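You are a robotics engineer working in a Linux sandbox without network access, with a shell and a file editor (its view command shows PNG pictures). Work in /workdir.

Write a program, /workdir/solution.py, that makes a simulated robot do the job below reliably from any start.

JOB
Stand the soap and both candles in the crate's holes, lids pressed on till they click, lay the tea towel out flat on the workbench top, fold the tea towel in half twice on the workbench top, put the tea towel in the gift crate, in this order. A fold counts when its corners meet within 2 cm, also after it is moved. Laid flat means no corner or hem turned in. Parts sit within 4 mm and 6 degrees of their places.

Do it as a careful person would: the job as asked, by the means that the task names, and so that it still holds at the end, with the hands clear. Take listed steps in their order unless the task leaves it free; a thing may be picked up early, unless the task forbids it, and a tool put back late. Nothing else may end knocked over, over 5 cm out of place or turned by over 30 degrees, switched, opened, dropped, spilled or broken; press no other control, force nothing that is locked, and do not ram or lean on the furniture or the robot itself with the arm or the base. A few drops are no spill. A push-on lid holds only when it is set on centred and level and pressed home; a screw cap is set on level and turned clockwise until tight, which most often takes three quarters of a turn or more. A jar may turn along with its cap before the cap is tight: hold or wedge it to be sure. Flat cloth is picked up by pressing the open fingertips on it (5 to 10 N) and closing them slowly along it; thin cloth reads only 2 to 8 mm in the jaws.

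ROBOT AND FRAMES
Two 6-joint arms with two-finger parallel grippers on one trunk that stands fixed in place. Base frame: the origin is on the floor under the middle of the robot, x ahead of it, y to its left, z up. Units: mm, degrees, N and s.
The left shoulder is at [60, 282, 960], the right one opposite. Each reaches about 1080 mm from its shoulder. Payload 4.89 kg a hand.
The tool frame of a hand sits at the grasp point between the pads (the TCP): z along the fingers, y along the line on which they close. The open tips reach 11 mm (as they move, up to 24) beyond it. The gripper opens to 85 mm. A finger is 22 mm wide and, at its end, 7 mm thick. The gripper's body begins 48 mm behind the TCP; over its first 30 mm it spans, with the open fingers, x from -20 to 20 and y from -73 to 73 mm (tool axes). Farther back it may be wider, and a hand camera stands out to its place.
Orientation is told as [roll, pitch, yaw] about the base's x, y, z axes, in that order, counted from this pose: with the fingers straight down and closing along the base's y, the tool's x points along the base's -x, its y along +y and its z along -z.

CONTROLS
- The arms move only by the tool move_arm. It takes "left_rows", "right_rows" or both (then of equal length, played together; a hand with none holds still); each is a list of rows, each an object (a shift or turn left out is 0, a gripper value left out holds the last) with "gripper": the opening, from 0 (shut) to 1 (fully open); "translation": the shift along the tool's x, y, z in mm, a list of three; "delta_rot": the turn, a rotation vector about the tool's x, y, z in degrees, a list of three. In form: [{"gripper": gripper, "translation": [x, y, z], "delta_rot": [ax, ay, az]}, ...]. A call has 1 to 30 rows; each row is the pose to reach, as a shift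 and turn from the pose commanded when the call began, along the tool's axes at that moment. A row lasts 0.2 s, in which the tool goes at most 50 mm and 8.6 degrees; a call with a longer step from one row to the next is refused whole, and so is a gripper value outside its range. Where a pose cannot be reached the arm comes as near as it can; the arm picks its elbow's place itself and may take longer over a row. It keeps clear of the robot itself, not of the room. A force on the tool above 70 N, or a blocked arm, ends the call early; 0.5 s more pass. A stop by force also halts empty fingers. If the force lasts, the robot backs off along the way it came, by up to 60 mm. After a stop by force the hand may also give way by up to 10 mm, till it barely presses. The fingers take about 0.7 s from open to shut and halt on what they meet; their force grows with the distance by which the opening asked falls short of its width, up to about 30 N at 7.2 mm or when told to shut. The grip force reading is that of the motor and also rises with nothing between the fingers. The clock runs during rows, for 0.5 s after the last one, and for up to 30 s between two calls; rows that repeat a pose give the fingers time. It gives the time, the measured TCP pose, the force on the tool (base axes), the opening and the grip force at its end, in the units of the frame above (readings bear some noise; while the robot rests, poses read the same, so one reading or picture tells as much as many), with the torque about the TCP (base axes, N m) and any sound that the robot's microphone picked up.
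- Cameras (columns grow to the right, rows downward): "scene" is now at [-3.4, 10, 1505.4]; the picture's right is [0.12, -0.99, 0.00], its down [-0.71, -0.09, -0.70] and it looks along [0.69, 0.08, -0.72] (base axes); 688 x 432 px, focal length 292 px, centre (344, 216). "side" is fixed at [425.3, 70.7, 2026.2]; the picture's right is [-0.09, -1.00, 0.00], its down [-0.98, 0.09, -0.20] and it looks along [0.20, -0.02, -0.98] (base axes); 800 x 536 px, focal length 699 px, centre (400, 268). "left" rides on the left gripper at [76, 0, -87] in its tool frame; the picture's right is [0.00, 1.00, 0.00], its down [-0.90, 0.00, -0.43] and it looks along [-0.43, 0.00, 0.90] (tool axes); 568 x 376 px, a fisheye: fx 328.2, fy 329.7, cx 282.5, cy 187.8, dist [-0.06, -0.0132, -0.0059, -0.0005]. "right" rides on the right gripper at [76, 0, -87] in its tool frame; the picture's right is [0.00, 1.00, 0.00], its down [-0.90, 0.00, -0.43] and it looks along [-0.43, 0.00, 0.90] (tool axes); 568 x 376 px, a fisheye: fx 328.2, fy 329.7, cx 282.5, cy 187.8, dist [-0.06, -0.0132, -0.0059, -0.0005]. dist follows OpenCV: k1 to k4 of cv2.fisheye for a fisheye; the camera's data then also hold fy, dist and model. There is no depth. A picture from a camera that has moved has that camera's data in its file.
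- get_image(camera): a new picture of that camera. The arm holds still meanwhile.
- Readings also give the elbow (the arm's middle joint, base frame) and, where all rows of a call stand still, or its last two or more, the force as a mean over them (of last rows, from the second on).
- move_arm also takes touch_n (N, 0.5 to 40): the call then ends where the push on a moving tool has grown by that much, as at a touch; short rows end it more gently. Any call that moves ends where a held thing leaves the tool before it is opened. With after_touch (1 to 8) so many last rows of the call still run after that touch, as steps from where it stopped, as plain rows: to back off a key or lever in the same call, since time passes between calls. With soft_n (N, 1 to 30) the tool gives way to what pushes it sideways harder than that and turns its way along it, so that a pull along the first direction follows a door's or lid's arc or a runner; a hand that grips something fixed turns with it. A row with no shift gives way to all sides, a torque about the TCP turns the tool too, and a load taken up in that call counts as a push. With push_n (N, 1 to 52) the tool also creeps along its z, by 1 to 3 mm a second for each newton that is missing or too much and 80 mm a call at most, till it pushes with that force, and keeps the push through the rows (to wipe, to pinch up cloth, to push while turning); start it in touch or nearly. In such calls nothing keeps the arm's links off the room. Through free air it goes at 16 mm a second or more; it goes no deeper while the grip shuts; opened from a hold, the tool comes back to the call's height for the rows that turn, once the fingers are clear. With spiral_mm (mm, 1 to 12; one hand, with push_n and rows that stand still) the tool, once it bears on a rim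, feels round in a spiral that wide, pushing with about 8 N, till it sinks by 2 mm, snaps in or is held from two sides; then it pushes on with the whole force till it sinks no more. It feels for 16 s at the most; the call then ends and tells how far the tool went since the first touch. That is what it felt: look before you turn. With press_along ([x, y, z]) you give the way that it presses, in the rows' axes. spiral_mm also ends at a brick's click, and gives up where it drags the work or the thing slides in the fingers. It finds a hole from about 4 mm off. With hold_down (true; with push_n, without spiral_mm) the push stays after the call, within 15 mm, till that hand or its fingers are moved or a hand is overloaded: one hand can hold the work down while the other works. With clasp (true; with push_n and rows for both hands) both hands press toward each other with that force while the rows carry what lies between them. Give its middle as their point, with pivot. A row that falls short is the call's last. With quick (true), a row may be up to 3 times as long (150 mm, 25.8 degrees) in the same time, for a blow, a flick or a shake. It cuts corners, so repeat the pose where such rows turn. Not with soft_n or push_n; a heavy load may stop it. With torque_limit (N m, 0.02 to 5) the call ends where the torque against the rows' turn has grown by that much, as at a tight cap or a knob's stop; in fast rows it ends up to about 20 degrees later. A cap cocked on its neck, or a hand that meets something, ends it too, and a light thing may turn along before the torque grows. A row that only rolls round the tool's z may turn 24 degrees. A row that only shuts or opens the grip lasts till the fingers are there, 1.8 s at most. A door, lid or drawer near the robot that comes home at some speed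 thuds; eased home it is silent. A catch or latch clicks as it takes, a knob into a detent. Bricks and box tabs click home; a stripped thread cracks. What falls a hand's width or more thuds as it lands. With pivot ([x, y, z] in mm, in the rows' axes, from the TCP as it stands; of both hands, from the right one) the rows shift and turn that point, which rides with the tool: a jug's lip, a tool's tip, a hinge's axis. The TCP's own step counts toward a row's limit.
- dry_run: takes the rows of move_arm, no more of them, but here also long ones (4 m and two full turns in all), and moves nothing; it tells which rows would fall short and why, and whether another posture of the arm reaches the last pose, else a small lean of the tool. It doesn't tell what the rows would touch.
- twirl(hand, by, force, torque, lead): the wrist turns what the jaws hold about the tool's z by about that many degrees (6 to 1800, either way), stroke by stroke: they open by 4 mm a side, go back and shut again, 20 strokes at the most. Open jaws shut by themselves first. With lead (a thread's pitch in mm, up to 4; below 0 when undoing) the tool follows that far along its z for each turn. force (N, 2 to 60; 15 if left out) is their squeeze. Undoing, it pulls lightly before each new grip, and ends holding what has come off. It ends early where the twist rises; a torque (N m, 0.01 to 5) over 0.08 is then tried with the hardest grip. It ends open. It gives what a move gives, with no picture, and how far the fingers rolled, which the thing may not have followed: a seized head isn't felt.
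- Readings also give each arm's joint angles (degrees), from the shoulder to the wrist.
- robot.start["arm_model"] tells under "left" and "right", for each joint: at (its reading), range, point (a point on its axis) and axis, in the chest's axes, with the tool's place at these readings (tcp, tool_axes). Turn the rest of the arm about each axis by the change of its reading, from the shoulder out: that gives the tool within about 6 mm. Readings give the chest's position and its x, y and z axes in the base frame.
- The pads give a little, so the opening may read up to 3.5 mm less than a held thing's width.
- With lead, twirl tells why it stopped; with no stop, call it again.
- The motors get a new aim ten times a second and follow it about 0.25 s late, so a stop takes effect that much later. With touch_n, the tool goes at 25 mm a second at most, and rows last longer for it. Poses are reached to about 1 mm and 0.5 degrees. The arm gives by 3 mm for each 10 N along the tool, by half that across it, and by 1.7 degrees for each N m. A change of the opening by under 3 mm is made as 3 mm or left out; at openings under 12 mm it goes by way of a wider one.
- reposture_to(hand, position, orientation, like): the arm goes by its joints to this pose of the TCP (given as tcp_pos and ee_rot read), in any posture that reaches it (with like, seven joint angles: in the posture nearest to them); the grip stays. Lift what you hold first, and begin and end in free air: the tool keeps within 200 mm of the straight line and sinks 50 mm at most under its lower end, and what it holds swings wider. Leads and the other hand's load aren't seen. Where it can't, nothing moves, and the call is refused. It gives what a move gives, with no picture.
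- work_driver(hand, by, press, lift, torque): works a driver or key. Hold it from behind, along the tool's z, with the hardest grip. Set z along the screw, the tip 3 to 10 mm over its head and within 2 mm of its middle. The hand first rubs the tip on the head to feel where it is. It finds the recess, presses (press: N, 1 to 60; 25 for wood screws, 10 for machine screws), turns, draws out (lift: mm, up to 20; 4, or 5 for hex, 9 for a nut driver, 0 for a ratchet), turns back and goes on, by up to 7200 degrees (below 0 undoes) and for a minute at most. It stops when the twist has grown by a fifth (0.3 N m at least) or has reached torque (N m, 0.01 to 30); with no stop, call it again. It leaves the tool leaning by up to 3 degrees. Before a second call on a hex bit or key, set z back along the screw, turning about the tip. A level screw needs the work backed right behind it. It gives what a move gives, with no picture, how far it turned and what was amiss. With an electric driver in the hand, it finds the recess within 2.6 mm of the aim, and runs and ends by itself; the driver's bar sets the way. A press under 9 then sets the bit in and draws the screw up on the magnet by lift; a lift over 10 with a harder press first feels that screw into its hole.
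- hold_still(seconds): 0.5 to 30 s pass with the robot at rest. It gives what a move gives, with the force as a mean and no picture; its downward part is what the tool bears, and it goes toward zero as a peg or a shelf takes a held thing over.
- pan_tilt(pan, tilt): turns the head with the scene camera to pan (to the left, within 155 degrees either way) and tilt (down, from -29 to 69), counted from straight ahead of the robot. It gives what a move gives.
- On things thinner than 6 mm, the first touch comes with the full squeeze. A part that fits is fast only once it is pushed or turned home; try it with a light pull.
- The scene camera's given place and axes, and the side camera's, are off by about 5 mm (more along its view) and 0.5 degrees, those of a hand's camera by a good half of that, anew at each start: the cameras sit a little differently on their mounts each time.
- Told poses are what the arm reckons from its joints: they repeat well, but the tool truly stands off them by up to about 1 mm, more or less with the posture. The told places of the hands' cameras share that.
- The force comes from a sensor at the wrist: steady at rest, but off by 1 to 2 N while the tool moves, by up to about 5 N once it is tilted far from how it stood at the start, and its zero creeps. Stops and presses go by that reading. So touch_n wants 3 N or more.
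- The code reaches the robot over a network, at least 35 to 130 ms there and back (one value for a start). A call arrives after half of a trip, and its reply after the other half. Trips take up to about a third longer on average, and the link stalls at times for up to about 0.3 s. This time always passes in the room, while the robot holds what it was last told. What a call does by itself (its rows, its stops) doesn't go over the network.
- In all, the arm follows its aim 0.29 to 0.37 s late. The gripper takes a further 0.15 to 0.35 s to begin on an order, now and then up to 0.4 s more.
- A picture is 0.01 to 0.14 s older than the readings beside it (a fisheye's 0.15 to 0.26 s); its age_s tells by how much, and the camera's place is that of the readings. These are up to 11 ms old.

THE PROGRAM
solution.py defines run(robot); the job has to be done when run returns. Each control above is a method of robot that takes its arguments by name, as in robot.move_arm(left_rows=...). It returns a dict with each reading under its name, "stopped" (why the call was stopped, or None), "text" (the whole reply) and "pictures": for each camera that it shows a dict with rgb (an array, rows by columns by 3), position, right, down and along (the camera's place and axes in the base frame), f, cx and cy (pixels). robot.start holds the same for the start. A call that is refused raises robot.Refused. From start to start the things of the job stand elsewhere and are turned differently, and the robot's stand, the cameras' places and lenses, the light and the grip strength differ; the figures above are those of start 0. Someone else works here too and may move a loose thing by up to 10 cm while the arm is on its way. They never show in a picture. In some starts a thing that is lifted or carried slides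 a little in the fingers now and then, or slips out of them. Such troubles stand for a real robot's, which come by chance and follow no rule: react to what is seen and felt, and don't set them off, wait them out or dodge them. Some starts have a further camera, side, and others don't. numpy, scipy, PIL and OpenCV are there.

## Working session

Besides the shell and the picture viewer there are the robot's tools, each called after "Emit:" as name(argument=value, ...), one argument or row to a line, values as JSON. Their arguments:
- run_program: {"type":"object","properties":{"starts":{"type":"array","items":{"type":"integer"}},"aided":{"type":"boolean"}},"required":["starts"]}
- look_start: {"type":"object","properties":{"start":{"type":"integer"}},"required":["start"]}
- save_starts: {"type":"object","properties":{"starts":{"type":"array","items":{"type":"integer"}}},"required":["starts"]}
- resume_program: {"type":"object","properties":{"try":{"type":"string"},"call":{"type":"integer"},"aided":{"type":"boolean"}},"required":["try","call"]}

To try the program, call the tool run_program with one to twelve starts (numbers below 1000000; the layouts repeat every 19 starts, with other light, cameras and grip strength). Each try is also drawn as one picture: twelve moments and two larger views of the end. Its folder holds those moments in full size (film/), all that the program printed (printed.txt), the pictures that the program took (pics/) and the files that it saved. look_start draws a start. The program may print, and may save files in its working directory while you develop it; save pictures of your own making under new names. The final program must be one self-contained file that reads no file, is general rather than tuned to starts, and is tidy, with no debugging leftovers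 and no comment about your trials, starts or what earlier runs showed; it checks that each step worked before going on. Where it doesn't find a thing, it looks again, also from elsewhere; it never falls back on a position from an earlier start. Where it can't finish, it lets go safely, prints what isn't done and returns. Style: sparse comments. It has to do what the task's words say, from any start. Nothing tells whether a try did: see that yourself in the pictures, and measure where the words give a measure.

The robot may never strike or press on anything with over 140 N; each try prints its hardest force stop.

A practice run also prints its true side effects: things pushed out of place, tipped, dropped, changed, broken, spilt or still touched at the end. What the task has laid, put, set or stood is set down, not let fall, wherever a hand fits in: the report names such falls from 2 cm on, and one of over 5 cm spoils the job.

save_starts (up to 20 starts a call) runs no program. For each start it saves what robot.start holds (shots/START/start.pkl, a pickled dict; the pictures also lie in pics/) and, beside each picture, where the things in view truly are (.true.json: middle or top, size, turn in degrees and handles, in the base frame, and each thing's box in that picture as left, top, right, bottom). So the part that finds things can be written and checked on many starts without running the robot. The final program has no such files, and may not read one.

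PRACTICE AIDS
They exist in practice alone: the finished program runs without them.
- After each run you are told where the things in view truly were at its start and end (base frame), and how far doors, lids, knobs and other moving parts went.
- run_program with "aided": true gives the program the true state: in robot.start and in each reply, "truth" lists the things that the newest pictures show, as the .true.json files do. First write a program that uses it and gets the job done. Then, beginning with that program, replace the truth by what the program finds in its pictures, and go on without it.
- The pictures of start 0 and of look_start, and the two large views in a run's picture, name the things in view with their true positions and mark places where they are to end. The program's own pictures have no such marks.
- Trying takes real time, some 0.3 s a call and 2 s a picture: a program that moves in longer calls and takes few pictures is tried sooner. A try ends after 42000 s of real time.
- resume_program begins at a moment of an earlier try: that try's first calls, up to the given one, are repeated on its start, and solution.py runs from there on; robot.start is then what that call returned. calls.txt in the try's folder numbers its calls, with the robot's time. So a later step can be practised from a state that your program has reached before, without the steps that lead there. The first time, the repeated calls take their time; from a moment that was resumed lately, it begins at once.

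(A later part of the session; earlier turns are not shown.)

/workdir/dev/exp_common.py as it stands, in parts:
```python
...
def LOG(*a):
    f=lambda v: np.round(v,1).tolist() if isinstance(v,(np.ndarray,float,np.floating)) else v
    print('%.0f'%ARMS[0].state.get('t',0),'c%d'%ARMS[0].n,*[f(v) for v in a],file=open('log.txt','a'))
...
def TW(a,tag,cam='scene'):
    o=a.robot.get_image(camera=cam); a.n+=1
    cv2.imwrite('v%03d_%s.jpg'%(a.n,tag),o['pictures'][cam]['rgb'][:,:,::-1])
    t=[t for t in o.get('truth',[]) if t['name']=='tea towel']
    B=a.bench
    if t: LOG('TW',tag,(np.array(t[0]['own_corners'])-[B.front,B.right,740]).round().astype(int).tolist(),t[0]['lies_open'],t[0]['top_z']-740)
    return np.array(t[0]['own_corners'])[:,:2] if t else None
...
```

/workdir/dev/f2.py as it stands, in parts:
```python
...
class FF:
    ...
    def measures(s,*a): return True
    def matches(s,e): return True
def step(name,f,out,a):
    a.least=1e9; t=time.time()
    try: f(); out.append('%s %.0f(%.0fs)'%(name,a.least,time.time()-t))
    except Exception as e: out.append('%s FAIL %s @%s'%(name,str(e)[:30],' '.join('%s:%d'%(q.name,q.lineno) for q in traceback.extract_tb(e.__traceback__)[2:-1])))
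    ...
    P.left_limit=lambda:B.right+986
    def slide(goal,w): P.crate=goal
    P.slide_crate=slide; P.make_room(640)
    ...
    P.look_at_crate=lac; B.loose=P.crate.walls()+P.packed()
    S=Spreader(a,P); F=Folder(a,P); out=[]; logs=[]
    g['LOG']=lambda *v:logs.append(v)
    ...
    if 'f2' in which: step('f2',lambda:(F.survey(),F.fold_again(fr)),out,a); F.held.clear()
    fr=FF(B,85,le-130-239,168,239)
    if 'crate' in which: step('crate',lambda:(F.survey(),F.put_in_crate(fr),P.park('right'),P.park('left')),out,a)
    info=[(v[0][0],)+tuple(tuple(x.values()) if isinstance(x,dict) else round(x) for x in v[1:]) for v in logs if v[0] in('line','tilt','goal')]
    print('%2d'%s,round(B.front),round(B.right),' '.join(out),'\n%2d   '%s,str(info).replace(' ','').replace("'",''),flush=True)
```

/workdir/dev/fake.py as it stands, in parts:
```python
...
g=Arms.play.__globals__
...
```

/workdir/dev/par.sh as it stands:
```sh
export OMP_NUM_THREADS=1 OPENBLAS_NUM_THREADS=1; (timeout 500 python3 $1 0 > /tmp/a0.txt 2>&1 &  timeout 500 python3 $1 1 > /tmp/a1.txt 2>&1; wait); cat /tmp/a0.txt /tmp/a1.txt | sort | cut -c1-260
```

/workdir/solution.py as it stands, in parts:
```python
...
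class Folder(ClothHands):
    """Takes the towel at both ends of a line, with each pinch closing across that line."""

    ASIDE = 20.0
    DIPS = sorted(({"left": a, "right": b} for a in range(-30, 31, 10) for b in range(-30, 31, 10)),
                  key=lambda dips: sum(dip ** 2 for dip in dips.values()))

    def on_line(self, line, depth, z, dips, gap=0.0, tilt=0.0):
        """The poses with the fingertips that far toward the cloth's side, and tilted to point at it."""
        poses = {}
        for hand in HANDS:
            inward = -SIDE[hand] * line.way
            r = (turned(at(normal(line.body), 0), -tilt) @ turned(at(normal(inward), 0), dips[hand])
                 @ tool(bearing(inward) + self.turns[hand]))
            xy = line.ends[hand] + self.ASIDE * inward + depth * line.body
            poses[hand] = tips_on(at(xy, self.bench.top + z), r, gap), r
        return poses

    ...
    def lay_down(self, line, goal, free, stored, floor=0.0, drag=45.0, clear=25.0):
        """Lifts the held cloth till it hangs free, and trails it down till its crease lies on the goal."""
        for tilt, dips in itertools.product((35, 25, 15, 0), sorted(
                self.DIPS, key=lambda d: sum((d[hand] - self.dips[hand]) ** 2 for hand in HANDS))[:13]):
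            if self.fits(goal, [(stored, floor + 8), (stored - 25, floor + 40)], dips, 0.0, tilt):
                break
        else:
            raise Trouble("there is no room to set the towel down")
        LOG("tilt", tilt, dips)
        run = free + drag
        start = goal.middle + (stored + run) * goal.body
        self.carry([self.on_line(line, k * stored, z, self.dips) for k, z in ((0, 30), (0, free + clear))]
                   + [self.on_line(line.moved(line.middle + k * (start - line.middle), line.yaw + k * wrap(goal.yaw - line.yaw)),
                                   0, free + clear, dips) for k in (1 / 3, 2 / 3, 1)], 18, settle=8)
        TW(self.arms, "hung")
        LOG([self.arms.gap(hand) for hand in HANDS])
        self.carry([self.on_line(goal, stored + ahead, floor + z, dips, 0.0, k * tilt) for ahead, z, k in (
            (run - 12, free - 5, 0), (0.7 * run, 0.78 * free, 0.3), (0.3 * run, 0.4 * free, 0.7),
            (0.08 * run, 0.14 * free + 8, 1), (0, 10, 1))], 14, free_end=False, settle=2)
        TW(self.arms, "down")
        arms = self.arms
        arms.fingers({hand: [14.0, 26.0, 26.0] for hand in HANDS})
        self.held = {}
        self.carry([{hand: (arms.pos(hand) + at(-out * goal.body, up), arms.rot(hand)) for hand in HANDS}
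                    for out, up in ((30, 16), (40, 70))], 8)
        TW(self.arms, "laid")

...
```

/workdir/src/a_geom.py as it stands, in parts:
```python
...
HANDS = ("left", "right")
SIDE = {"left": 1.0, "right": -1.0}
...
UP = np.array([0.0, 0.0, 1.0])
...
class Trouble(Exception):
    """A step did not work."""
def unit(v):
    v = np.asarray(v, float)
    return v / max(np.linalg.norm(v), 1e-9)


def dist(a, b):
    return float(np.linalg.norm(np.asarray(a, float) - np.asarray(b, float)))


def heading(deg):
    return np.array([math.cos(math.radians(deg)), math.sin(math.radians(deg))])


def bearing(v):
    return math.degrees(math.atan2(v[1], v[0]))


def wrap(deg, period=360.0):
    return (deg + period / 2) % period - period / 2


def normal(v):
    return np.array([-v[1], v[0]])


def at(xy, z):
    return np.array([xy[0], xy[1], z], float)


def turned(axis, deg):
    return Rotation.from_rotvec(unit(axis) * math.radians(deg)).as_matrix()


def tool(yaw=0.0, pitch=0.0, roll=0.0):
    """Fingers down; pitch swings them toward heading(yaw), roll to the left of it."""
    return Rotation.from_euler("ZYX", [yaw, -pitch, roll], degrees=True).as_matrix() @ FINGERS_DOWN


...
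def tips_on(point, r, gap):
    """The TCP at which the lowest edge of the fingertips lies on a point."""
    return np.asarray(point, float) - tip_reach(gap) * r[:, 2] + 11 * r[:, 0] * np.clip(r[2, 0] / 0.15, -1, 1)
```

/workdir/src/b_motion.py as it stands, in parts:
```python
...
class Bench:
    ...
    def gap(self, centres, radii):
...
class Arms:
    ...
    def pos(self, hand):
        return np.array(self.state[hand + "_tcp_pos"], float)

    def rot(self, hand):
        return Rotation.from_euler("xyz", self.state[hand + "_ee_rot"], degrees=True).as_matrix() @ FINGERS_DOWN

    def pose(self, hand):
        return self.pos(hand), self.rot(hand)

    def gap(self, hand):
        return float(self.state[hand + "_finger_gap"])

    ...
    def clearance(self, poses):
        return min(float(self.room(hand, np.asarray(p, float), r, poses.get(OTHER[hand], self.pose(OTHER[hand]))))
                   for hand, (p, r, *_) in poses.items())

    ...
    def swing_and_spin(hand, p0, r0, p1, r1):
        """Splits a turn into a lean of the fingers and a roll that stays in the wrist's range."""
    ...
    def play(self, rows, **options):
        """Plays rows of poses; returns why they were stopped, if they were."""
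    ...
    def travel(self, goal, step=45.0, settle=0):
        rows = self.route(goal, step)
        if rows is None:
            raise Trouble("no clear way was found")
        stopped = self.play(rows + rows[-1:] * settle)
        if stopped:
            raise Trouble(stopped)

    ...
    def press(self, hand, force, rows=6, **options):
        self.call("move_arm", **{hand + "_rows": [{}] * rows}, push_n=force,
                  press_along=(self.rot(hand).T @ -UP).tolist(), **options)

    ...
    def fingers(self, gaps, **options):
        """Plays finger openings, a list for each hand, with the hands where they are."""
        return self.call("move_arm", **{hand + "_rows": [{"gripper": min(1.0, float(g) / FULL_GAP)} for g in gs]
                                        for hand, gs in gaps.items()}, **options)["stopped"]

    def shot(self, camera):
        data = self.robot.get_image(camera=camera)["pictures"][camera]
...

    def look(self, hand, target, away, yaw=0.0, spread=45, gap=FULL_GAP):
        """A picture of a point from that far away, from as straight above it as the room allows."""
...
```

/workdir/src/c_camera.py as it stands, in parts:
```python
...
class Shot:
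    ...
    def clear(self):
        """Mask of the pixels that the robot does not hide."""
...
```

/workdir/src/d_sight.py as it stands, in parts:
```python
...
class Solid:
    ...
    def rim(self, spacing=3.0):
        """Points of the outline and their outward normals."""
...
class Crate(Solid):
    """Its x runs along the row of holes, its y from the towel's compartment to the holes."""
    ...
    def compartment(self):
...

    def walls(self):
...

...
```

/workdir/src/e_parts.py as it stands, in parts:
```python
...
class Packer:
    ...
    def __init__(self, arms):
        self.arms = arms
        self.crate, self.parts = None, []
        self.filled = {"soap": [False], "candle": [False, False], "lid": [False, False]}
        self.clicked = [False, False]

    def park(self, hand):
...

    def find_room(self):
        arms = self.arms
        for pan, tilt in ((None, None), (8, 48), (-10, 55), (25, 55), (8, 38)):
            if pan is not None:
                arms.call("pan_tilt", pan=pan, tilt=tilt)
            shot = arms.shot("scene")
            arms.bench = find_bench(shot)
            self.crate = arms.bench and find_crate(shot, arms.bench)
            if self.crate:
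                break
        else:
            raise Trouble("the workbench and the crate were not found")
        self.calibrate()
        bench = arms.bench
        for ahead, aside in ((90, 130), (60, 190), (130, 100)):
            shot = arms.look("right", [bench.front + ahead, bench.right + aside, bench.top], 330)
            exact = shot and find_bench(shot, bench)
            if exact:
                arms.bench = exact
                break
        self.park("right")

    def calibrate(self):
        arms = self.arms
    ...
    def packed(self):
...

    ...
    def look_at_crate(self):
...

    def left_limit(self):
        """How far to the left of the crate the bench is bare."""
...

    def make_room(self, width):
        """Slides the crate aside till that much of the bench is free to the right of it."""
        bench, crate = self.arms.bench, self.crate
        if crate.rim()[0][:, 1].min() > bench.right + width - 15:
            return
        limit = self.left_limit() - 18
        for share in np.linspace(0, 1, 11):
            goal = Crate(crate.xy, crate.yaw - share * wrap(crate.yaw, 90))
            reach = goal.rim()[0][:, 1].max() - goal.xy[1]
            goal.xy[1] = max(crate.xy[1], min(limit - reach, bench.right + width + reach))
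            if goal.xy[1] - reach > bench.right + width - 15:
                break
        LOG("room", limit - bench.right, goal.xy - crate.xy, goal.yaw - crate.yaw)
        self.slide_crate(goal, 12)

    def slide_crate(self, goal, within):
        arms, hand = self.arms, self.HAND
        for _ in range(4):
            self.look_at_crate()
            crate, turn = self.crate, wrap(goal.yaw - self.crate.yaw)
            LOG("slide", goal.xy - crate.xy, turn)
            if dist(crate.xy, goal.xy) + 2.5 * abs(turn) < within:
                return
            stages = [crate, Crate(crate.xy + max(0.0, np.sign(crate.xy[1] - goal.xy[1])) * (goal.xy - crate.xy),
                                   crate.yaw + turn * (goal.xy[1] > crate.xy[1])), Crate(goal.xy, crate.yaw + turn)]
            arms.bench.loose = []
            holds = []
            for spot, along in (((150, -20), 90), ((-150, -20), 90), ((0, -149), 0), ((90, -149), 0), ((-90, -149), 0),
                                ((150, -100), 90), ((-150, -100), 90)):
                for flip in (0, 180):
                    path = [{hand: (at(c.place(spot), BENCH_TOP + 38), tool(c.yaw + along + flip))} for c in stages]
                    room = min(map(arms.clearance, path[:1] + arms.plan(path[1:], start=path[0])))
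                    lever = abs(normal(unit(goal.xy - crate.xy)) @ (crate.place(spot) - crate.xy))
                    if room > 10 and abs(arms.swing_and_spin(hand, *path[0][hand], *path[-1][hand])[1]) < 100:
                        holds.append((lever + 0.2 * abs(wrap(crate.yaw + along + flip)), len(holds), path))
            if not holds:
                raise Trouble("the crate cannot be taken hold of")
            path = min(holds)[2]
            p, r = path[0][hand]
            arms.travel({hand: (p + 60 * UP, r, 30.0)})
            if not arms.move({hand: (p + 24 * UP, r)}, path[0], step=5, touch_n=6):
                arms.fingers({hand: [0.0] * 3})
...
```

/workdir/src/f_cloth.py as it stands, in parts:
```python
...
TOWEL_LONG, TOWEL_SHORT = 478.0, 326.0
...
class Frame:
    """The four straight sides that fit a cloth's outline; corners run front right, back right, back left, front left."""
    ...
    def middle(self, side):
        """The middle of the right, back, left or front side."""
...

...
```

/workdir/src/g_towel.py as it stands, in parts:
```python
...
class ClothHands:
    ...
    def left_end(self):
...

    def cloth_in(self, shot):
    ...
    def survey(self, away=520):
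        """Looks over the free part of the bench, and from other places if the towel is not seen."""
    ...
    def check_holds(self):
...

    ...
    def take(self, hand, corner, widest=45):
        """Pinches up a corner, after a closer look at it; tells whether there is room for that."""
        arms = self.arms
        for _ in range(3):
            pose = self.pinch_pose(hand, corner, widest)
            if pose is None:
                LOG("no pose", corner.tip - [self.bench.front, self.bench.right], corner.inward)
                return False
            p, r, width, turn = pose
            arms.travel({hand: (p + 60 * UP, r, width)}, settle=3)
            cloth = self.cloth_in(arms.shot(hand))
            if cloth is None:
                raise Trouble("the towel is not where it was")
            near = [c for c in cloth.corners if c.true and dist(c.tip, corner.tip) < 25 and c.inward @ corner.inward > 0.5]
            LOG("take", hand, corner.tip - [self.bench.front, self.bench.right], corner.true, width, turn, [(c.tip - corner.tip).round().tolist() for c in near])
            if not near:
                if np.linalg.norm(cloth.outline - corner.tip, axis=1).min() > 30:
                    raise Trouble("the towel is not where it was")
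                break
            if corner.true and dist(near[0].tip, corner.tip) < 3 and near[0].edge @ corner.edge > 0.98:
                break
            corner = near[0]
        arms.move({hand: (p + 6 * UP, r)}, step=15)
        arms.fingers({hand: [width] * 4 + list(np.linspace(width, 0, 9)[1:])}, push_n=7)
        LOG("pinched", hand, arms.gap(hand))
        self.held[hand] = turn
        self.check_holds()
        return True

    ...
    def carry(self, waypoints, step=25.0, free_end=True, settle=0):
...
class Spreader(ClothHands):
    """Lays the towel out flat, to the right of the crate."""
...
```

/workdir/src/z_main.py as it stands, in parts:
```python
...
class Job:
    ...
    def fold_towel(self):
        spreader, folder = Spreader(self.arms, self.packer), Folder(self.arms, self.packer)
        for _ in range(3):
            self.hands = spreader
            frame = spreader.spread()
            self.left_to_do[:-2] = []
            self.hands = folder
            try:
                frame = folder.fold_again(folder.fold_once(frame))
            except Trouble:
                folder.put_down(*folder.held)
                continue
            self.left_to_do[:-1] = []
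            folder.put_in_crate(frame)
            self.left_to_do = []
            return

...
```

```bash
cd /workdir && grep -h "slid" runs/019_start{17,8}/log.txt; cat > src/h_fold.py <<'E'
class Line:
    """A line across the cloth, its ends named by the hands that take them; the cloth trails toward body."""

    def __init__(self, right, left, side=1):
        self.ends = {"right": np.asarray(right, float), "left": np.asarray(left, float)}
        self.middle, self.length = (self.ends["right"] + self.ends["left"]) / 2, dist(right, left)
        self.way, self.side = unit(self.ends["left"] - self.ends["right"]), side
        self.body, self.yaw = -side * normal(self.way), bearing(self.way)

    def moved(self, middle, yaw):
        half = self.length / 2 * heading(yaw)
        return Line(np.asarray(middle) - half, np.asarray(middle) + half, self.side)


class Folder(ClothHands):
    """Takes the towel at both ends of a line, with each pinch closing across that line."""

    DIPS = sorted(({"left": a, "right": b} for a in range(-30, 31, 10) for b in range(-30, 31, 10)),
                  key=lambda dips: sum(dip ** 2 for dip in dips.values()))
    aside, dips, turns = 20.0, None, None

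    def on_line(self, line, depth, z, dips, gap=0.0, tilt=0.0):
        """The poses with the fingertips that far toward the cloth's side, and tilted to point at it."""
        poses = {}
        for hand in HANDS:
            inward = -SIDE[hand] * line.way
            r = (turned(at(normal(line.body), 0), -tilt) @ turned(at(normal(inward), 0), dips[hand])
                 @ tool(bearing(inward) + self.turns[hand]))
            xy = line.ends[hand] + self.aside * inward + depth * line.body
            poses[hand] = tips_on(at(xy, self.bench.top + z), r, gap), r
        return poses

    def fits(self, line, places, dips, gap=0.0, tilt=0.0):
        return all(self.arms.clearance(self.on_line(line, depth, z, dips, gap, tilt)) > 10 for depth, z in places)

    def choose_hold(self, moves, width, depth, tilt, leans=49):
        """Of several lines with their goals, the one that the hands can move most nearly upright; None if none."""
        for dips, (line, goal), turns in itertools.product(self.DIPS[:leans], moves, itertools.product((0, 180), repeat=2)):
            self.dips, self.turns = dips, dict(zip(HANDS, turns))
            low, end = self.on_line(line, depth, 0, dips, width, tilt), self.on_line(goal, 0, 0, dips)
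            if (self.fits(line, [(depth, -2), (depth, 60), (depth + 30, -2)], dips, width, tilt)
                    and all(abs(self.arms.swing_and_spin(hand, *low[hand], *end[hand])[1]) < 150 for hand in HANDS)
                    and any(self.fits(goal, [(24, 14), (170, 200)], other) for other in self.near_dips())):
                return line, goal
        return None

    def near_dips(self):
        return sorted(self.DIPS, key=lambda dips: sum((dips[hand] - self.dips[hand]) ** 2 for hand in HANDS))[:5]

    def take_line(self, cloth, line, width, depth, shift=0.0, tilt=0.0):
        """Pinches the line's ends, the left one first; the hands go along by shift as the fingers shut."""
        arms = self.arms
        low = self.on_line(line, depth, 0, self.dips, width, tilt)
        LOG("line", round(line.yaw), self.turns, self.dips)
        arms.travel({hand: (p + 60 * UP, r, width) for hand, (p, r) in low.items()}, settle=3)
        if not any(seen and seen.matches(cloth) for seen in (self.cloth_in(arms.shot(hand)) for hand in HANDS)):
            raise Trouble("the towel is not where it was")
        arms.move({hand: (p + 16 * UP, r) for hand, (p, r) in low.items()}, step=15)
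        for hand in HANDS:
            arms.press(hand, 10, 5)
            p, r = arms.pose(hand)
            rows = [{hand: (p + k * shift * at(line.body, 0), r, (1 - k) * width)} for k in np.arange(1, 13) / 12]
            arms.play(rows + rows[-1:] * 2, push_n=10, press_along=(r.T @ -UP).tolist())
            self.held[hand] = 0
            TW(arms, "pinch", "right")
        LOG("pinched", {hand: arms.gap(hand) for hand in HANDS}, [(arms.pos(h) - low[h][0]).round().tolist() for h in HANDS])
        self.check_holds()

    def lay_down(self, line, goal, free, stored, floor=0.0, drag=45.0, clear=25.0):
        """Lifts the held cloth till it hangs free, and trails it down till its crease lies on the goal."""
        arms = self.arms
        for tilt, dips in itertools.product((35, 25, 15, 0), self.near_dips()):
            if self.fits(goal, [(stored, floor + 8), (stored - 25, floor + 40)], dips, 0.0, tilt):
                break
        else:
            raise Trouble("there is no room to set the towel down")
        LOG("tilt", tilt, dips)
        run = free + drag
        start = goal.middle + (stored + run) * goal.body
        way = [line.moved(line.middle + k * (start - line.middle), line.yaw + k * wrap(goal.yaw - line.yaw))
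               for k in (1 / 3, 2 / 3, 1)]
        self.carry([self.on_line(line, 0, z, self.dips) for z in (30, free + clear)]
                   + [self.on_line(each, 0, free + clear, dips) for each in way], 18, settle=8)
        TW(arms, "hung")
        LOG([arms.gap(hand) for hand in HANDS])
        self.carry([self.on_line(goal, stored + ahead, floor + z, dips, 0.0, k * tilt) for ahead, z, k in (
            (run - 12, free - 5, 0), (0.7 * run, 0.78 * free, 0.3), (0.3 * run, 0.4 * free, 0.7),
            (0.08 * run, 0.14 * free + 8, 1), (0, 10, 1))], 14, free_end=False, settle=2)
        TW(arms, "down")
        arms.fingers({hand: [14.0, 26.0, 26.0] for hand in HANDS})
        self.held.clear()
        self.carry([{hand: (arms.pos(hand) + at(-out * goal.body, up), arms.rot(hand)) for hand in HANDS}
                    for out, up in ((30, 16 + 2 * floor), (40, 70 + 2 * floor))], 8)

    def fold(self, frame, moves, length, width):
        """Hangs the towel from a line through its middle and lays it down doubled; gives the new frame."""
        self.aside = 20.0
        move = self.choose_hold(moves, width, 3.0, 0.0)
        if move is None:
            raise Trouble("there is no room to fold the towel")
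        self.packer.park("right")
        self.take_line(frame.cloth, move[0], width, 3.0)
        self.lay_down(*move, length / 2 - 24, 24.0)
        return Frame(self.survey(460))

    def fold_once(self, frame):
        goal = [self.bench.front + 178, self.left_end() - 130]
        lines = Line(frame.middle(3), frame.middle(1)), Line(frame.middle(1), frame.middle(3), -1)
        frame = self.fold(frame, [(line, line.moved(goal, yaw)) for line, yaw in zip(lines, (0, 180))], TOWEL_LONG, 48.0)
        if not frame.measures(TOWEL_SHORT, TOWEL_LONG / 2, 16, 20):
            raise Trouble("the corners of the first fold do not meet")
        return frame

    def fold_again(self, frame):
        line = Line(frame.middle(0), frame.middle(2))
        goal = line.moved([self.bench.front + 80, self.bench.right + 310], 90)
        frame = self.fold(frame, [(line, goal)], TOWEL_SHORT, 80.0)
        if not frame.measures(TOWEL_SHORT / 2, TOWEL_LONG / 2, 22, 28):
            raise Trouble("the corners of the second fold do not meet")
        return frame

    def ways_into(self, crate, line):
        """The towel's line with the places that it may have in the crate's compartment."""
        room = crate.compartment()
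        return [(line, line.moved(room.xy + 70 * heading(yaw + 90), yaw)) for yaw in (room.yaw, room.yaw + 180)
                if abs(wrap(yaw - line.yaw)) < 115]

    def bring_crate(self, frame, line, home):
        """Slides the crate to where both hands reach into it, if they don't now."""
        packer, crate = self.packer, self.packer.crate
        spots = [crate, home] + [Crate(crate.xy - [0, by], crate.yaw) for by in (50, 100, 150, 200)]
        spots = [spot for spot in spots if spot.rim()[0][:, 1].min() > frame.corners[:, 1].max() + 45] or [crate]
        for leans, spot in itertools.product((1, 5, 49), spots):
            packer.crate = spot
            self.bench.loose = spot.walls() + packer.packed()
            if self.choose_hold(self.ways_into(spot, line), 62.0, 21.0, 7.0, leans):
                break
        packer.crate = crate
        LOG("bring", spot.xy - crate.xy)
        packer.slide_crate(spot, 15)

    def put_in_crate(self, frame, home):
        """Takes the folded towel by its second crease, which holds all layers, and lays it in the compartment."""
        self.aside = 26.0
        self.packer.park("right")
        line = Line(frame.corners[0], frame.corners[3])
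        self.bring_crate(frame, line, home)
        move = self.choose_hold(self.ways_into(self.packer.crate, line), 62.0, 21.0, 7.0)
        if move is None:
            raise Trouble("there is no room to put the towel in the crate")
        LOG("goal", move[1].yaw)
        self.packer.park("left")
        self.take_line(frame.cloth, line, 62.0, 21.0, 31.0, 7.0)
        self.lay_down(line.moved(line.middle + 52 * line.body, line.yaw), move[1], 112.0, 26.0, 6.0, 10.0, 90.0)


E
sed -i 's/folder.put_in_crate(frame)/folder.put_in_crate(frame, self.home)/' src/z_main.py
python3 - <<'E'
s=open('dev/f2.py').read()
s=s.replace("def slide(goal,w): P.crate=goal","home=P.crate\n    def slide(goal,w): P.crate=goal; B.loose=P.crate.walls()+P.packed()")
s=s.replace("F.put_in_crate(fr)","F.put_in_crate(fr,home)").replace("fr=FF(B,85,le-130-239,168,239)","fr=FF(B,85,190,168,239)")
s=s.replace("else round(x) for x","else np.round(x).astype(int).tolist() for x").replace("'tilt','goal')","'tilt','goal','bring')")
s=s.replace("""' '.join(out),'\\n%2d   '%s,""","""' '.join(out),""")
open('dev/f2.py','w').write(s)
E
STEPS=f1,f2,crate bash dev/par.sh dev/f2.py
```

```text
38 c18 slide [0.5, 154.3] -37.8
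54 c23 slid [-0.8, -5.2, 5.1] 6.1
61 c27 slide [1.8, 0.3] 0.3
38 c18 slide [0.4, 148.1] -24.9
53 c23 slid [0.5, -2.2, -0.1] 6.1
58 c27 slide [-0.5, 1.2] 0.6
 0 568 -530 f1 22(2s) f2 25(3s) crate FAIL there is no room to put the to @ [(l,180,(0,180),(-10,10)),(t,25,(-10,20)),(l,90,(0,0),(-30,20)),(t,35,(-30,20)),(b,[0,-150])]
 1 518 -380 f1 11(2s) f2 19(3s) crate FAIL there is no room to put the to @ [(l,180,(0,180),(-10,10)),(t,0,(-10,20)),(l,90,(0,0),(-30,20)),(t,35,(-30,20)),(b,[0,-150])]
 2 418 -580 f1 21(2s) f2 25(3s) crate 15(10s) [(l,180,(0,180),(-10,10)),(t,35,(-10,10)),(l,90,(0,0),(-30,20)),(t,35,(-30,20)),(b,[0,-50]),(g,173),(l,90,(0,0),(-20,20)),(t,25,(-30,20))]
 3 468 -480 f1 21(2s) f2 25(3s) crate 15(4s) [(l,180,(0,180),(-10,10)),(t,35,(-10,10)),(l,90,(0,0),(-30,20)),(t,35,(-30,20)),(b,[0,0]),(g,83),(l,90,(0,0),(-30,0)),(t,25,(-30,0))]
 4 518 -480 f1 23(2s) f2 25(3s) crate FAIL there is no room to put the to @ [(l,180,(0,180),(-10,10)),(t,25,(-10,20)),(l,90,(0,0),(-30,20)),(t,35,(-30,20)),(b,[0,-150])]
 5 518 -480 f1 23(2s) f2 25(3s) crate FAIL there is no room to put the to @ [(l,180,(0,180),(-10,10)),(t,35,(-10,20)),(l,90,(0,0),(-30,20)),(t,35,(-30,20)),(b,[0,-150])]
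 6 418 -430 f1 16(2s) f2 25(3s) crate FAIL there is no room to put the to @ [(l,180,(0,180),(-10,10)),(t,35,(-10,20)),(l,90,(0,0),(-30,20)),(t,35,(-30,20)),(b,[0,-150])]
 7 418 -530 f1 21(2s) f2 25(3s) crate FAIL there is no room to put the to @ [(l,0,(180,0),(10,0)),(t,35,(10,0)),(l,90,(0,0),(-30,20)),(t,35,(-30,20)),(b,[0,-150])]
 8 518 -480 f1 22(2s) f2 25(3s) crate FAIL there is no room to put the to @ [(l,180,(0,180),(-10,10)),(t,35,(-10,20)),(l,90,(0,0),(-30,20)),(t,35,(-30,20)),(b,[0,-150])]
 9 468 -480 f1 22(2s) f2 25(3s) crate FAIL there is no room to put the to @ [(l,180,(0,180),(-10,10)),(t,35,(-10,20)),(l,90,(0,0),(-30,20)),(t,35,(-30,20)),(b,[0,-150])]
10 418 -480 f1 21(2s) f2 25(3s) crate FAIL there is no room to put the to @ [(l,180,(0,180),(-10,10)),(t,35,(-10,10)),(l,90,(0,0),(-30,20)),(t,35,(-30,20)),(b,[0,-150])]
11 468 -380 f1 7(2s) f2 17(3s) crate FAIL there is no room to put the to @ [(l,180,(0,180),(-10,10)),(t,25,(-10,20)),(l,90,(0,0),(-30,20)),(t,35,(-30,20)),(b,[0,-150])]
12 418 -480 f1 21(2s) f2 25(3s) crate FAIL there is no room to put the to @ [(l,180,(0,180),(-10,10)),(t,35,(-10,10)),(l,90,(0,0),(-30,20)),(t,35,(-30,20)),(b,[0,-150])]
13 418 -380 f1 14(2s) f2 25(3s) crate FAIL there is no room to put the to @ [(l,180,(0,180),(-10,10)),(t,25,(-10,20)),(l,90,(0,0),(-30,20)),(t,35,(-30,20)),(b,[0,-150])]
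14 418 -430 f1 16(2s) f2 25(3s) crate FAIL there is no room to put the to @ [(l,180,(0,180),(-10,10)),(t,35,(-10,20)),(l,90,(0,0),(-30,20)),(t,35,(-30,20)),(b,[0,-150])]
15 468 -480 f1 21(2s) f2 25(3s) crate FAIL there is no room to put the to @ [(l,180,(0,180),(-10,10)),(t,35,(-10,10)),(l,90,(0,0),(-30,20)),(t,35,(-30,20)),(b,[0,-150])]
16 568 -480 f1 22(2s) f2 25(3s) crate FAIL there is no room to put the to @ [(l,180,(0,180),(-10,10)),(t,0,(-10,20)),(l,90,(0,0),(-30,20)),(t,35,(-30,20)),(b,[0,-150])]
17 468 -530 f1 21(1s) f2 25(3s) crate FAIL there is no room to put the to @ [(l,180,(0,180),(-10,10)),(t,35,(-10,10)),(l,90,(0,0),(-30,20)),(t,35,(-30,20)),(b,[0,-150])]
18 418 -530 f1 21(2s) f2 25(3s) crate 13(8s) [(l,0,(180,0),(10,0)),(t,35,(10,0)),(l,90,(0,0),(-30,20)),(t,35,(-30,20)),(b,[0,-51]),(g,-176),(l,90,(0,0),(-20,20)),(t,25,(-20,10))]
```

```bash
cd /workdir && sed -i 's/\[(24, 14), (170, 200)\]/[(24, 14), (60, 80)]/' src/h_fold.py && STEPS=f1,f2,crate bash dev/par.sh dev/f2.py
```

```text
 0 568 -530 f1 16(1s) f2 24(1s) crate 22(1s) [(l,180,(0,180),(0,0)),(t,0,(0,10)),(l,90,(0,0),(0,0)),(t,35,(0,0)),(b,[0,-78]),(g,78),(l,90,(0,0),(0,0)),(t,0,(0,0))]
 1 518 -380 f1 FAIL there is no room to set the to @fold_once:1892 fold:1886 f2 19(1s) crate FAIL there is no room to put the to @ [(l,180,(0,180),(0,0)),(l,90,(0,0),(0,0)),(t,35,(0,0)),(b,[0,-150])]
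 2 418 -580 f1 16(1s) f2 24(1s) crate 9(2s) [(l,180,(0,180),(0,0)),(t,35,(0,10)),(l,90,(0,0),(0,0)),(t,35,(0,10)),(b,[0,0]),(g,173),(l,90,(0,180),(0,0)),(t,25,(-10,0))]
 3 468 -480 f1 16(1s) f2 24(1s) crate 20(1s) [(l,180,(0,180),(0,0)),(t,35,(0,10)),(l,90,(0,0),(0,0)),(t,35,(0,0)),(b,[0,0]),(g,83),(l,90,(0,0),(0,0)),(t,25,(0,0))]
 4 518 -480 f1 16(1s) f2 24(1s) crate 22(1s) [(l,180,(0,180),(0,0)),(t,15,(0,10)),(l,90,(0,0),(0,0)),(t,35,(0,0)),(b,[0,-50]),(g,86),(l,90,(0,0),(0,0)),(t,0,(0,0))]
 5 518 -480 f1 16(1s) f2 24(1s) crate 21(2s) [(l,180,(0,180),(0,0)),(t,15,(0,10)),(l,90,(0,0),(0,0)),(t,35,(0,0)),(b,[0,-123]),(g,7),(l,90,(180,0),(-10,0)),(t,0,(-10,-10))]
 6 418 -430 f1 16(2s) f2 18(1s) crate 18(1s) [(l,0,(180,0),(0,0)),(t,35,(10,0)),(l,90,(0,0),(0,0)),(t,35,(0,0)),(b,[0,0]),(g,91),(l,90,(0,0),(0,0)),(t,0,(0,0))]
 7 418 -530 f1 16(1s) f2 24(1s) crate 18(1s) [(l,180,(0,180),(0,0)),(t,35,(0,10)),(l,90,(0,0),(0,0)),(t,35,(0,0)),(b,[0,0]),(g,88),(l,90,(0,0),(0,0)),(t,0,(0,0))]
 8 518 -480 f1 16(1s) f2 24(1s) crate FAIL there is no room to set the to @put_in_crate:1937 [(l,180,(0,180),(0,0)),(t,15,(0,10)),(l,90,(0,0),(0,0)),(t,35,(0,0)),(b,[0,0]),(g,6),(l,90,(180,0),(-10,0))]
 9 468 -480 f1 16(1s) f2 24(1s) crate 20(2s) [(l,180,(0,180),(0,0)),(t,25,(0,10)),(l,90,(0,0),(0,0)),(t,35,(0,0)),(b,[0,-150]),(g,175),(l,90,(0,180),(0,0)),(t,25,(-10,0))]
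10 418 -480 f1 16(1s) f2 24(1s) crate 20(1s) [(l,0,(180,0),(0,0)),(t,35,(10,0)),(l,90,(0,0),(0,0)),(t,35,(0,0)),(b,[0,0]),(g,90),(l,90,(0,0),(0,0)),(t,25,(0,0))]
11 468 -380 f1 7(2s) f2 17(1s) crate 17(2s) [(l,0,(180,0),(0,0)),(t,35,(10,0)),(l,90,(0,0),(0,0)),(t,35,(0,0)),(b,[0,-100]),(g,83),(l,90,(0,0),(0,0)),(t,0,(0,0))]
12 418 -480 f1 16(1s) f2 24(1s) crate 19(1s) [(l,0,(180,0),(0,0)),(t,35,(10,0)),(l,90,(0,0),(0,0)),(t,35,(0,0)),(b,[0,0]),(g,97),(l,90,(0,0),(0,0)),(t,0,(0,0))]
13 418 -380 f1 14(2s) f2 20(1s) crate 16(2s) [(l,0,(180,0),(0,0)),(t,35,(10,0)),(l,90,(0,0),(0,0)),(t,35,(0,0)),(b,[0,0]),(g,90),(l,90,(0,0),(0,0)),(t,25,(0,0))]
14 418 -430 f1 16(2s) f2 18(1s) crate 18(2s) [(l,0,(180,0),(0,0)),(t,35,(10,0)),(l,90,(0,0),(0,0)),(t,35,(0,0)),(b,[0,0]),(g,86),(l,90,(0,0),(0,0)),(t,0,(0,0))]
15 468 -480 f1 16(1s) f2 24(1s) crate FAIL there is no room to put the to @ [(l,180,(0,180),(0,0)),(t,35,(0,10)),(l,90,(0,0),(0,0)),(t,35,(0,0)),(b,[0,-150])]
16 568 -480 f1 FAIL there is no room to set the to @fold_once:1892 fold:1886 f2 24(1s) crate 20(1s) [(l,180,(0,180),(0,0)),(l,90,(0,0),(0,0)),(t,35,(0,0)),(b,[0,0]),(g,90),(l,90,(0,0),(0,0)),(t,25,(0,0))]
17 468 -530 f1 16(1s) f2 24(1s) crate 20(1s) [(l,180,(0,180),(0,0)),(t,35,(0,10)),(l,90,(0,0),(0,0)),(t,35,(0,0)),(b,[0,0]),(g,94),(l,90,(0,0),(0,0)),(t,25,(0,0))]
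18 418 -530 f1 16(1s) f2 24(1s) crate 20(2s) [(l,180,(0,180),(0,0)),(t,35,(0,10)),(l,90,(0,0),(0,0)),(t,35,(0,0)),(b,[0,0]),(g,-176),(l,90,(0,180),(0,0)),(t,25,(-10,0))]
```

```bash
cd /workdir && python3 - <<'E'
s=open('src/h_fold.py').read()
a=s.index("    def choose_hold("); b=s.index("    def take_line(")
s=s[:a]+'''    def landing(self, goal, floor):
        """The tilt and the dips with which the hands can set the crease down on the goal."""
        near = sorted(self.DIPS, key=lambda dips: sum((dips[hand] - self.dips[hand]) ** 2 for hand in HANDS))[:5]
        return next(((tilt, dips) for tilt, dips in itertools.product((35, 25, 15, 0), near)
                     if self.fits(goal, [(24, floor + 8), (0, floor + 40)], dips, 0.0, tilt)), None)

    def choose_hold(self, moves, width, depth, tilt=0.0, floor=0.0):
        """Of several lines with their goals, the one that the hands can move best: its cost, the line and the goal."""
        best = (np.inf, None, None, None, None)
        for dips, (k, (line, goal)) in itertools.product(self.DIPS, enumerate(moves)):
            cost = 2 * k + math.hypot(*dips.values())
            for turns in itertools.product((0, 180), repeat=2) if cost < best[0] else ():
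                self.dips, self.turns = dips, dict(zip(HANDS, turns))
                low, end = self.on_line(line, depth, 0, dips, width, tilt), self.on_line(goal, 0, 0, dips)
                if (self.fits(line, [(depth, -2), (depth, 60), (depth + 30, -2)], dips, width, tilt)
                        and all(abs(self.arms.swing_and_spin(hand, *low[hand], *end[hand])[1]) < 150 for hand in HANDS)):
                    landing = self.landing(goal, floor)
                    if landing and cost + (35 - landing[0]) * (0.3 if floor else 1.2) < best[0]:
                        best = (cost + (35 - landing[0]) * (0.3 if floor else 1.2), line, goal, dips, self.turns)
        self.dips, self.turns = best[3:]
        return best[:3]

'''+s[b:]
a=s.index("        for tilt, dips in itertools.product((35, 25, 15, 0), self.near_dips())"); b=s.index('        LOG("tilt"')
s=s[:a]+"        tilt, dips = self.landing(goal, floor)\n"+s[b:]
s=s.replace('''        move = self.choose_hold(moves, width, 3.0, 0.0)
        if move is None:
            raise Trouble("there is no room to fold the towel")
        self.packer.park("right")
        self.take_line(frame.cloth, move[0], width, 3.0)
        self.lay_down(*move, length / 2 - 24, 24.0)
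''','''        _, line, goal = self.choose_hold(moves, width, 3.0)
        if line is None:
            raise Trouble("there is no room to fold the towel")
        self.packer.park("right")
        self.take_line(frame.cloth, line, width, 3.0)
        self.lay_down(line, goal, length / 2 - 24, 24.0)
''')
s=s.replace('''        goal = [self.bench.front + 178, self.left_end() - 130]
        lines = Line(frame.middle(3), frame.middle(1)), Line(frame.middle(1), frame.middle(3), -1)
        frame = self.fold(frame, [(line, line.moved(goal, yaw)) for line, yaw in zip(lines, (0, 180))], TOWEL_LONG, 48.0)
''','''        lines = {0: Line(frame.middle(3), frame.middle(1)), 180: Line(frame.middle(1), frame.middle(3), -1)}
        frame = self.fold(frame, [(line, line.moved([self.bench.front + 178, self.bench.right + y], yaw))
                                  for y in (500, 460, 420) for yaw, line in lines.items()], TOWEL_LONG, 48.0)
''')
a=s.index("        for leans, spot in itertools.product((1, 5, 49), spots):"); b=s.index("    def put_in_crate(")
s=s[:a]+'''        costs = []
        for spot in spots:
            packer.crate = spot
            self.bench.loose = spot.walls() + packer.packed()
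            costs.append(self.choose_hold(self.ways_into(spot, line), 62.0, 21.0, 7.0, 6.0)[0] + 5 * bool(costs))
            if costs[-1] < 16:
                break
        packer.crate = crate
        LOG("bring", spots[np.argmin(costs)].xy - crate.xy, np.minimum(costs, 999))
        packer.slide_crate(spots[np.argmin(costs)], 15)

'''+s[b:]
s=s.replace('''        move = self.choose_hold(self.ways_into(self.packer.crate, line), 62.0, 21.0, 7.0)
        if move is None:
''','''        goal = self.choose_hold(self.ways_into(self.packer.crate, line), 62.0, 21.0, 7.0, 6.0)[2]
        if goal is None:
''').replace("move[1]","goal")
open('src/h_fold.py','w').write(s)
E
STEPS=f1,f2,crate bash dev/par.sh dev/f2.py
```

```text
 0 568 -530 f1 19(2s) f2 24(1s) crate 22(2s) [(l,180,(0,180),(-10,10)),(t,35,(-10,20)),(l,90,(0,0),(0,0)),(t,35,(0,0)),(b,[0,0],[10]),(g,83),(l,90,(0,0),(0,0)),(t,0,(0,-10))]
 1 518 -380 f1 11(3s) f2 19(1s) crate FAIL there is no room to put the to @ [(l,0,(180,0),(10,0)),(t,35,(10,0)),(l,90,(0,0),(0,0)),(t,35,(0,0)),(b,[0,0],[999,999,999,999,999])]
 2 418 -580 f1 16(1s) f2 24(1s) crate 10(2s) [(l,180,(0,180),(0,0)),(t,35,(0,10)),(l,90,(0,0),(0,0)),(t,35,(0,10)),(b,[0,0],[2]),(g,173),(l,90,(0,180),(0,0)),(t,35,(-10,0))]
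 3 468 -480 f1 16(1s) f2 24(1s) crate 10(1s) [(l,180,(0,180),(0,0)),(t,35,(0,10)),(l,90,(0,0),(0,0)),(t,35,(0,0)),(b,[0,0],[0]),(g,83),(l,90,(0,0),(0,0)),(t,35,(0,0))]
 4 518 -480 f1 16(1s) f2 24(1s) crate 22(2s) [(l,180,(0,180),(0,0)),(t,35,(0,10)),(l,90,(0,0),(0,0)),(t,35,(0,0)),(b,[0,0],[10]),(g,86),(l,90,(0,0),(0,0)),(t,0,(0,-10))]
 5 518 -480 f1 16(1s) f2 24(1s) crate 21(10s) [(l,180,(0,180),(0,0)),(t,35,(0,10)),(l,90,(0,0),(0,0)),(t,35,(0,0)),(b,[0,-150],[999,28,999,28,23]),(g,7),(l,90,(180,0),(-10,0)),(t,15,(-10,-10))]
 6 418 -430 f1 16(2s) f2 18(1s) crate 18(2s) [(l,0,(180,0),(0,0)),(t,35,(10,0)),(l,90,(0,0),(0,0)),(t,35,(0,0)),(b,[0,0],[10]),(g,91),(l,90,(0,0),(0,0)),(t,0,(0,0))]
 7 418 -530 f1 16(1s) f2 24(1s) crate 18(2s) [(l,180,(0,180),(0,0)),(t,35,(0,10)),(l,90,(0,0),(0,0)),(t,35,(0,0)),(b,[0,0],[10]),(g,88),(l,90,(0,0),(0,0)),(t,0,(0,0))]
 8 518 -480 f1 16(1s) f2 24(1s) crate 19(7s) [(l,180,(0,180),(0,0)),(t,35,(0,10)),(l,90,(0,0),(0,0)),(t,35,(0,0)),(b,[0,-100],[33,24,20,20]),(g,-174),(l,90,(0,180),(-10,0)),(t,25,(-20,0))]
 9 468 -480 f1 16(1s) f2 24(1s) crate 10(2s) [(l,180,(0,180),(0,0)),(t,35,(0,10)),(l,90,(0,0),(0,0)),(t,35,(0,0)),(b,[0,0],[2]),(g,175),(l,90,(0,180),(0,0)),(t,35,(-10,0))]
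10 418 -480 f1 16(1s) f2 24(1s) crate 20(1s) [(l,0,(180,0),(0,0)),(t,35,(10,0)),(l,90,(0,0),(0,0)),(t,35,(0,0)),(b,[0,0],[3]),(g,90),(l,90,(0,0),(0,0)),(t,25,(0,0))]
11 468 -380 f1 7(2s) f2 17(1s) crate 17(6s) [(l,0,(180,0),(0,0)),(t,35,(10,0)),(l,90,(0,0),(0,0)),(t,35,(0,0)),(b,[0,-50],[999,999,16]),(g,83),(l,90,(0,0),(0,0)),(t,0,(0,-10))]
12 418 -480 f1 16(1s) f2 24(1s) crate 19(2s) [(l,0,(180,0),(0,0)),(t,35,(10,0)),(l,90,(0,0),(0,0)),(t,35,(0,0)),(b,[0,0],[10]),(g,97),(l,90,(0,0),(0,0)),(t,0,(0,0))]
13 418 -380 f1 14(2s) f2 20(1s) crate 10(2s) [(l,0,(180,0),(0,0)),(t,35,(10,0)),(l,90,(0,0),(0,0)),(t,35,(0,0)),(b,[0,0],[0]),(g,90),(l,90,(0,0),(0,0)),(t,35,(0,0))]
14 418 -430 f1 16(1s) f2 18(1s) crate 18(2s) [(l,0,(180,0),(0,0)),(t,35,(10,0)),(l,90,(0,0),(0,0)),(t,35,(0,0)),(b,[0,0],[10]),(g,86),(l,90,(0,0),(0,0)),(t,0,(0,0))]
15 468 -480 f1 16(1s) f2 24(1s) crate 14(13s) [(l,180,(0,180),(0,0)),(t,35,(0,10)),(l,90,(0,0),(0,0)),(t,35,(0,0)),(b,[0,-150],[999,999,999,44,30]),(g,173),(l,90,(0,180),(-10,10)),(t,0,(-20,10))]
16 568 -480 f1 21(3s) f2 24(1s) crate 10(1s) [(l,180,(0,180),(-10,10)),(t,35,(-10,20)),(l,90,(0,0),(0,0)),(t,35,(0,0)),(b,[0,0],[0]),(g,90),(l,90,(0,0),(0,0)),(t,35,(0,0))]
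17 468 -530 f1 16(1s) f2 24(1s) crate 10(1s) [(l,180,(0,180),(0,0)),(t,35,(0,10)),(l,90,(0,0),(0,0)),(t,35,(0,0)),(b,[0,0],[0]),(g,94),(l,90,(0,0),(0,0)),(t,35,(0,0))]
18 418 -530 f1 16(1s) f2 24(1s) crate 10(2s) [(l,180,(0,180),(0,0)),(t,35,(0,10)),(l,90,(0,0),(0,0)),(t,35,(0,0)),(b,[0,0],[2]),(g,-176),(l,90,(0,180),(0,0)),(t,35,(-10,0))]
```

```bash
cd /workdir && python3 - <<'E'
s=open('src/e_parts.py').read()
a=s.index("    def make_room("); b=s.index("            arms.bench.loose = []")
s=s[:a]+'''    def make_room(self, width):
        """Slides the crate aside till that much of the bench is free to the right of it, and sets it square."""
        bench, crate = self.arms.bench, self.crate
        yaw = -90.0 if abs(wrap(crate.yaw + 90)) < 105 else 90.0
        if abs(wrap(crate.yaw - yaw)) < 10 and crate.rim()[0][:, 1].min() > bench.right + width - 15:
            return
        limit = self.left_limit() - 18
        y = min(limit - 153, max(crate.xy[1], bench.right + width + 153))
        self.turning_spot = np.array([bench.front + 180, min(y, limit - 218)])
        LOG("room", limit - bench.right, y - crate.xy[1], wrap(yaw - crate.yaw))
        self.slide_crate(Crate((min(crate.xy[0], bench.front + 200), y), yaw), 14)

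    def slide_crate(self, goal, within):
        arms, hand = self.arms, self.HAND
        for _ in range(4):
            self.look_at_crate()
            crate, turn = self.crate, wrap(goal.yaw - self.crate.yaw)
            LOG("slide", goal.xy - crate.xy, turn)
            if dist(crate.xy, goal.xy) + 2.5 * abs(turn) < within:
                return
            pivot = self.turning_spot if abs(turn) > 20 else min(crate.xy, goal.xy, key=lambda xy: xy[1])
            turns = np.linspace(0, turn, 2 + int(abs(turn) / 12))
            stages = [crate, *(Crate(pivot, crate.yaw + by) for by in turns), Crate(goal.xy, crate.yaw + turn)]
'''+s[b:]
s=s.replace("abs(arms.swing_and_spin(hand, *path[0][hand], *path[-1][hand])[1]) < 100","abs(arms.swing_and_spin(hand, *path[0][hand], *path[-1][hand])[1]) < 130")
s=s.replace("        self.crate, self.parts = None, []\n","        self.crate, self.parts, self.turning_spot = None, [], None\n")
s=s.replace('''        self.park("right")

    def calibrate(self):''','''        self.turning_spot = np.array([bench.front + 180, self.crate.xy[1]])
        self.park("right")

    def calibrate(self):''')
open('src/e_parts.py','w').write(s)
s=open('src/h_fold.py').read()
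a=s.index("    def ways_into("); b=s.index("    def put_in_crate(")
s=s[:a]+'''    def way_into(self, line, crate):
        """Chooses the hold that takes the towel's line into a crate; gives its cost and the line's goal."""
        self.packer.crate, room = crate, crate.compartment()
        self.bench.loose = crate.walls() + self.packer.packed()
        yaw = line.yaw + wrap(room.yaw - line.yaw, 180)
        return self.choose_hold([(line, line.moved(room.xy + 70 * heading(yaw + 90), yaw))], 62.0, 21.0, 7.0, 6.0)[::2]

    def bring_crate(self, frame, line):
        """Slides the crate nearer, if both hands don't reach well into it."""
        crate = self.packer.crate
        spare = crate.rim()[0][:, 1].min() - frame.corners[:, 1].max() - 60
        spots = (Crate(crate.xy - [0, by], crate.yaw) for by in (0, 50, 100, 150) if by < spare)
        spot = next((spot for spot in spots if self.way_into(line, spot)[0] < 16), crate)
        self.packer.crate = crate
        LOG("bring", spot.xy - crate.xy)
        self.packer.slide_crate(spot, 20)

'''+s[b:]
s=s.replace("def put_in_crate(self, frame, home):","def put_in_crate(self, frame):").replace("self.bring_crate(frame, line, home)","self.bring_crate(frame, line)")
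s=s.replace("goal = self.choose_hold(self.ways_into(self.packer.crate, line), 62.0, 21.0, 7.0, 6.0)[2]","goal = self.way_into(line, self.packer.crate)[1]")
open('src/h_fold.py','w').write(s)
s=open('src/z_main.py').read()
s=s.replace("folder.put_in_crate(frame, self.home)","folder.put_in_crate(frame)")
open('src/z_main.py','w').write(s)
s=open('dev/f2.py').read()
a=s.index("    home=P.crate"); b=s.index("    S=Spreader(a,P)")
s=s[:a]+'''    home=P.crate; pend=[]; out=[]; g['LOG']=lambda *v:None
    def lac():
        if pend: P.crate=pend.pop()
        assert a.look('left',at(P.crate.xy,766),330,0); B.loose=P.crate.walls()+P.packed()
    real=P.slide_crate
    def slide(goal,w): pend[:]=[goal,P.crate]; real(goal,w); pend.clear()
    P.slide_crate=slide; P.look_at_crate=lac; B.loose=P.crate.walls()+P.packed()
    of=a.fingers
    def fing(gaps,**o):
        of(gaps,**o)
        if pend and gaps.get('left')==[0.0]*3: a.state['left_finger_gap']=6
    a.fingers=fing
    step('room',lambda:(P.park('right'),P.make_room(640)),out,a)
'''+s[b:]
s=s.replace("F=Folder(a,P); out=[]; logs=[]","F=Folder(a,P); logs=[]").replace("F.put_in_crate(fr,home),P.park('right'),P.park('left')),out,a)","F.put_in_crate(fr),P.park('right'),P.park('left')),out,a)\n    step('home',lambda:(P.slide_crate(home,10),P.park('left')),out,a)")
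open('dev/f2.py','w').write(s)
E
STEPS=crate bash dev/par.sh dev/f2.py
```

```text
 0 568 -530 room 18(0s) crate FAIL there is no room to carry the  @put_in_crate:1937 lay_down:1872 home 16(0s) [(b,[0,0]),(g,90),(l,90,(0,0),(0,0)),(t,0,(0,0))]
 1 518 -380 room 18(1s) crate 10(2s) home 18(1s) [(b,[0,0]),(g,90),(l,90,(0,0),(0,0)),(t,35,(0,0))]
 2 418 -580 room 17(1s) crate 10(1s) home 17(1s) [(b,[0,0]),(g,90),(l,90,(0,0),(0,0)),(t,35,(0,0))]
 3 468 -480 room 31(0s) crate 10(1s) home 31(0s) [(b,[0,0]),(g,90),(l,90,(0,0),(0,0)),(t,35,(0,0))]
 4 518 -480 room 83(0s) crate 21(2s) home 21(0s) [(b,[0,0]),(g,86),(l,90,(0,0),(0,0)),(t,0,(0,-10))]
 5 518 -480 room 33(1s) crate 10(1s) home 33(1s) [(b,[0,0]),(g,90),(l,90,(0,0),(0,0)),(t,35,(0,0))]
 6 418 -430 room 18(0s) crate 18(2s) home 18(0s) [(b,[0,0]),(g,90),(l,90,(0,0),(0,0)),(t,0,(0,0))]
 7 418 -530 room 18(0s) crate 18(2s) home 18(0s) [(b,[0,0]),(g,90),(l,90,(0,0),(0,0)),(t,0,(0,0))]
 8 518 -480 room 17(0s) crate 18(2s) home 17(0s) [(b,[0,0]),(g,90),(l,90,(0,0),(0,0)),(t,0,(0,0))]
 9 468 -480 room 18(1s) crate 10(1s) home 18(1s) [(b,[0,0]),(g,90),(l,90,(0,0),(0,0)),(t,35,(0,0))]
10 418 -480 room 84(0s) crate 20(2s) home 31(0s) [(b,[0,0]),(g,90),(l,90,(0,0),(0,0)),(t,25,(0,0))]
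11 468 -380 room 18(0s) crate 16(4s) home 18(0s) [(b,[0,-50]),(g,90),(l,90,(0,0),(0,0)),(t,0,(0,0))]
12 418 -480 room 18(0s) crate 18(2s) home 18(0s) [(b,[0,0]),(g,90),(l,90,(0,0),(0,0)),(t,0,(0,0))]
13 418 -380 room 18(0s) crate 10(2s) home 18(0s) [(b,[0,0]),(g,90),(l,90,(0,0),(0,0)),(t,35,(0,0))]
14 418 -430 room 18(0s) crate 18(2s) home 18(0s) [(b,[0,0]),(g,90),(l,90,(0,0),(0,0)),(t,0,(0,0))]
15 468 -480 room 18(1s) crate 10(1s) home 18(1s) [(b,[0,0]),(g,90),(l,90,(0,0),(0,0)),(t,35,(0,0))]
16 568 -480 room 83(0s) crate 10(1s) home 31(0s) [(b,[0,0]),(g,90),(l,90,(0,0),(0,0)),(t,35,(0,0))]
17 468 -530 room 18(0s) crate 10(1s) home 18(0s) [(b,[0,0]),(g,90),(l,90,(0,0),(0,0)),(t,35,(0,0))]
18 418 -530 room 52(1s) crate 20(1s) home 52(1s) [(b,[0,0]),(g,90),(l,90,(0,0),(0,0)),(t,25,(0,0))]
```

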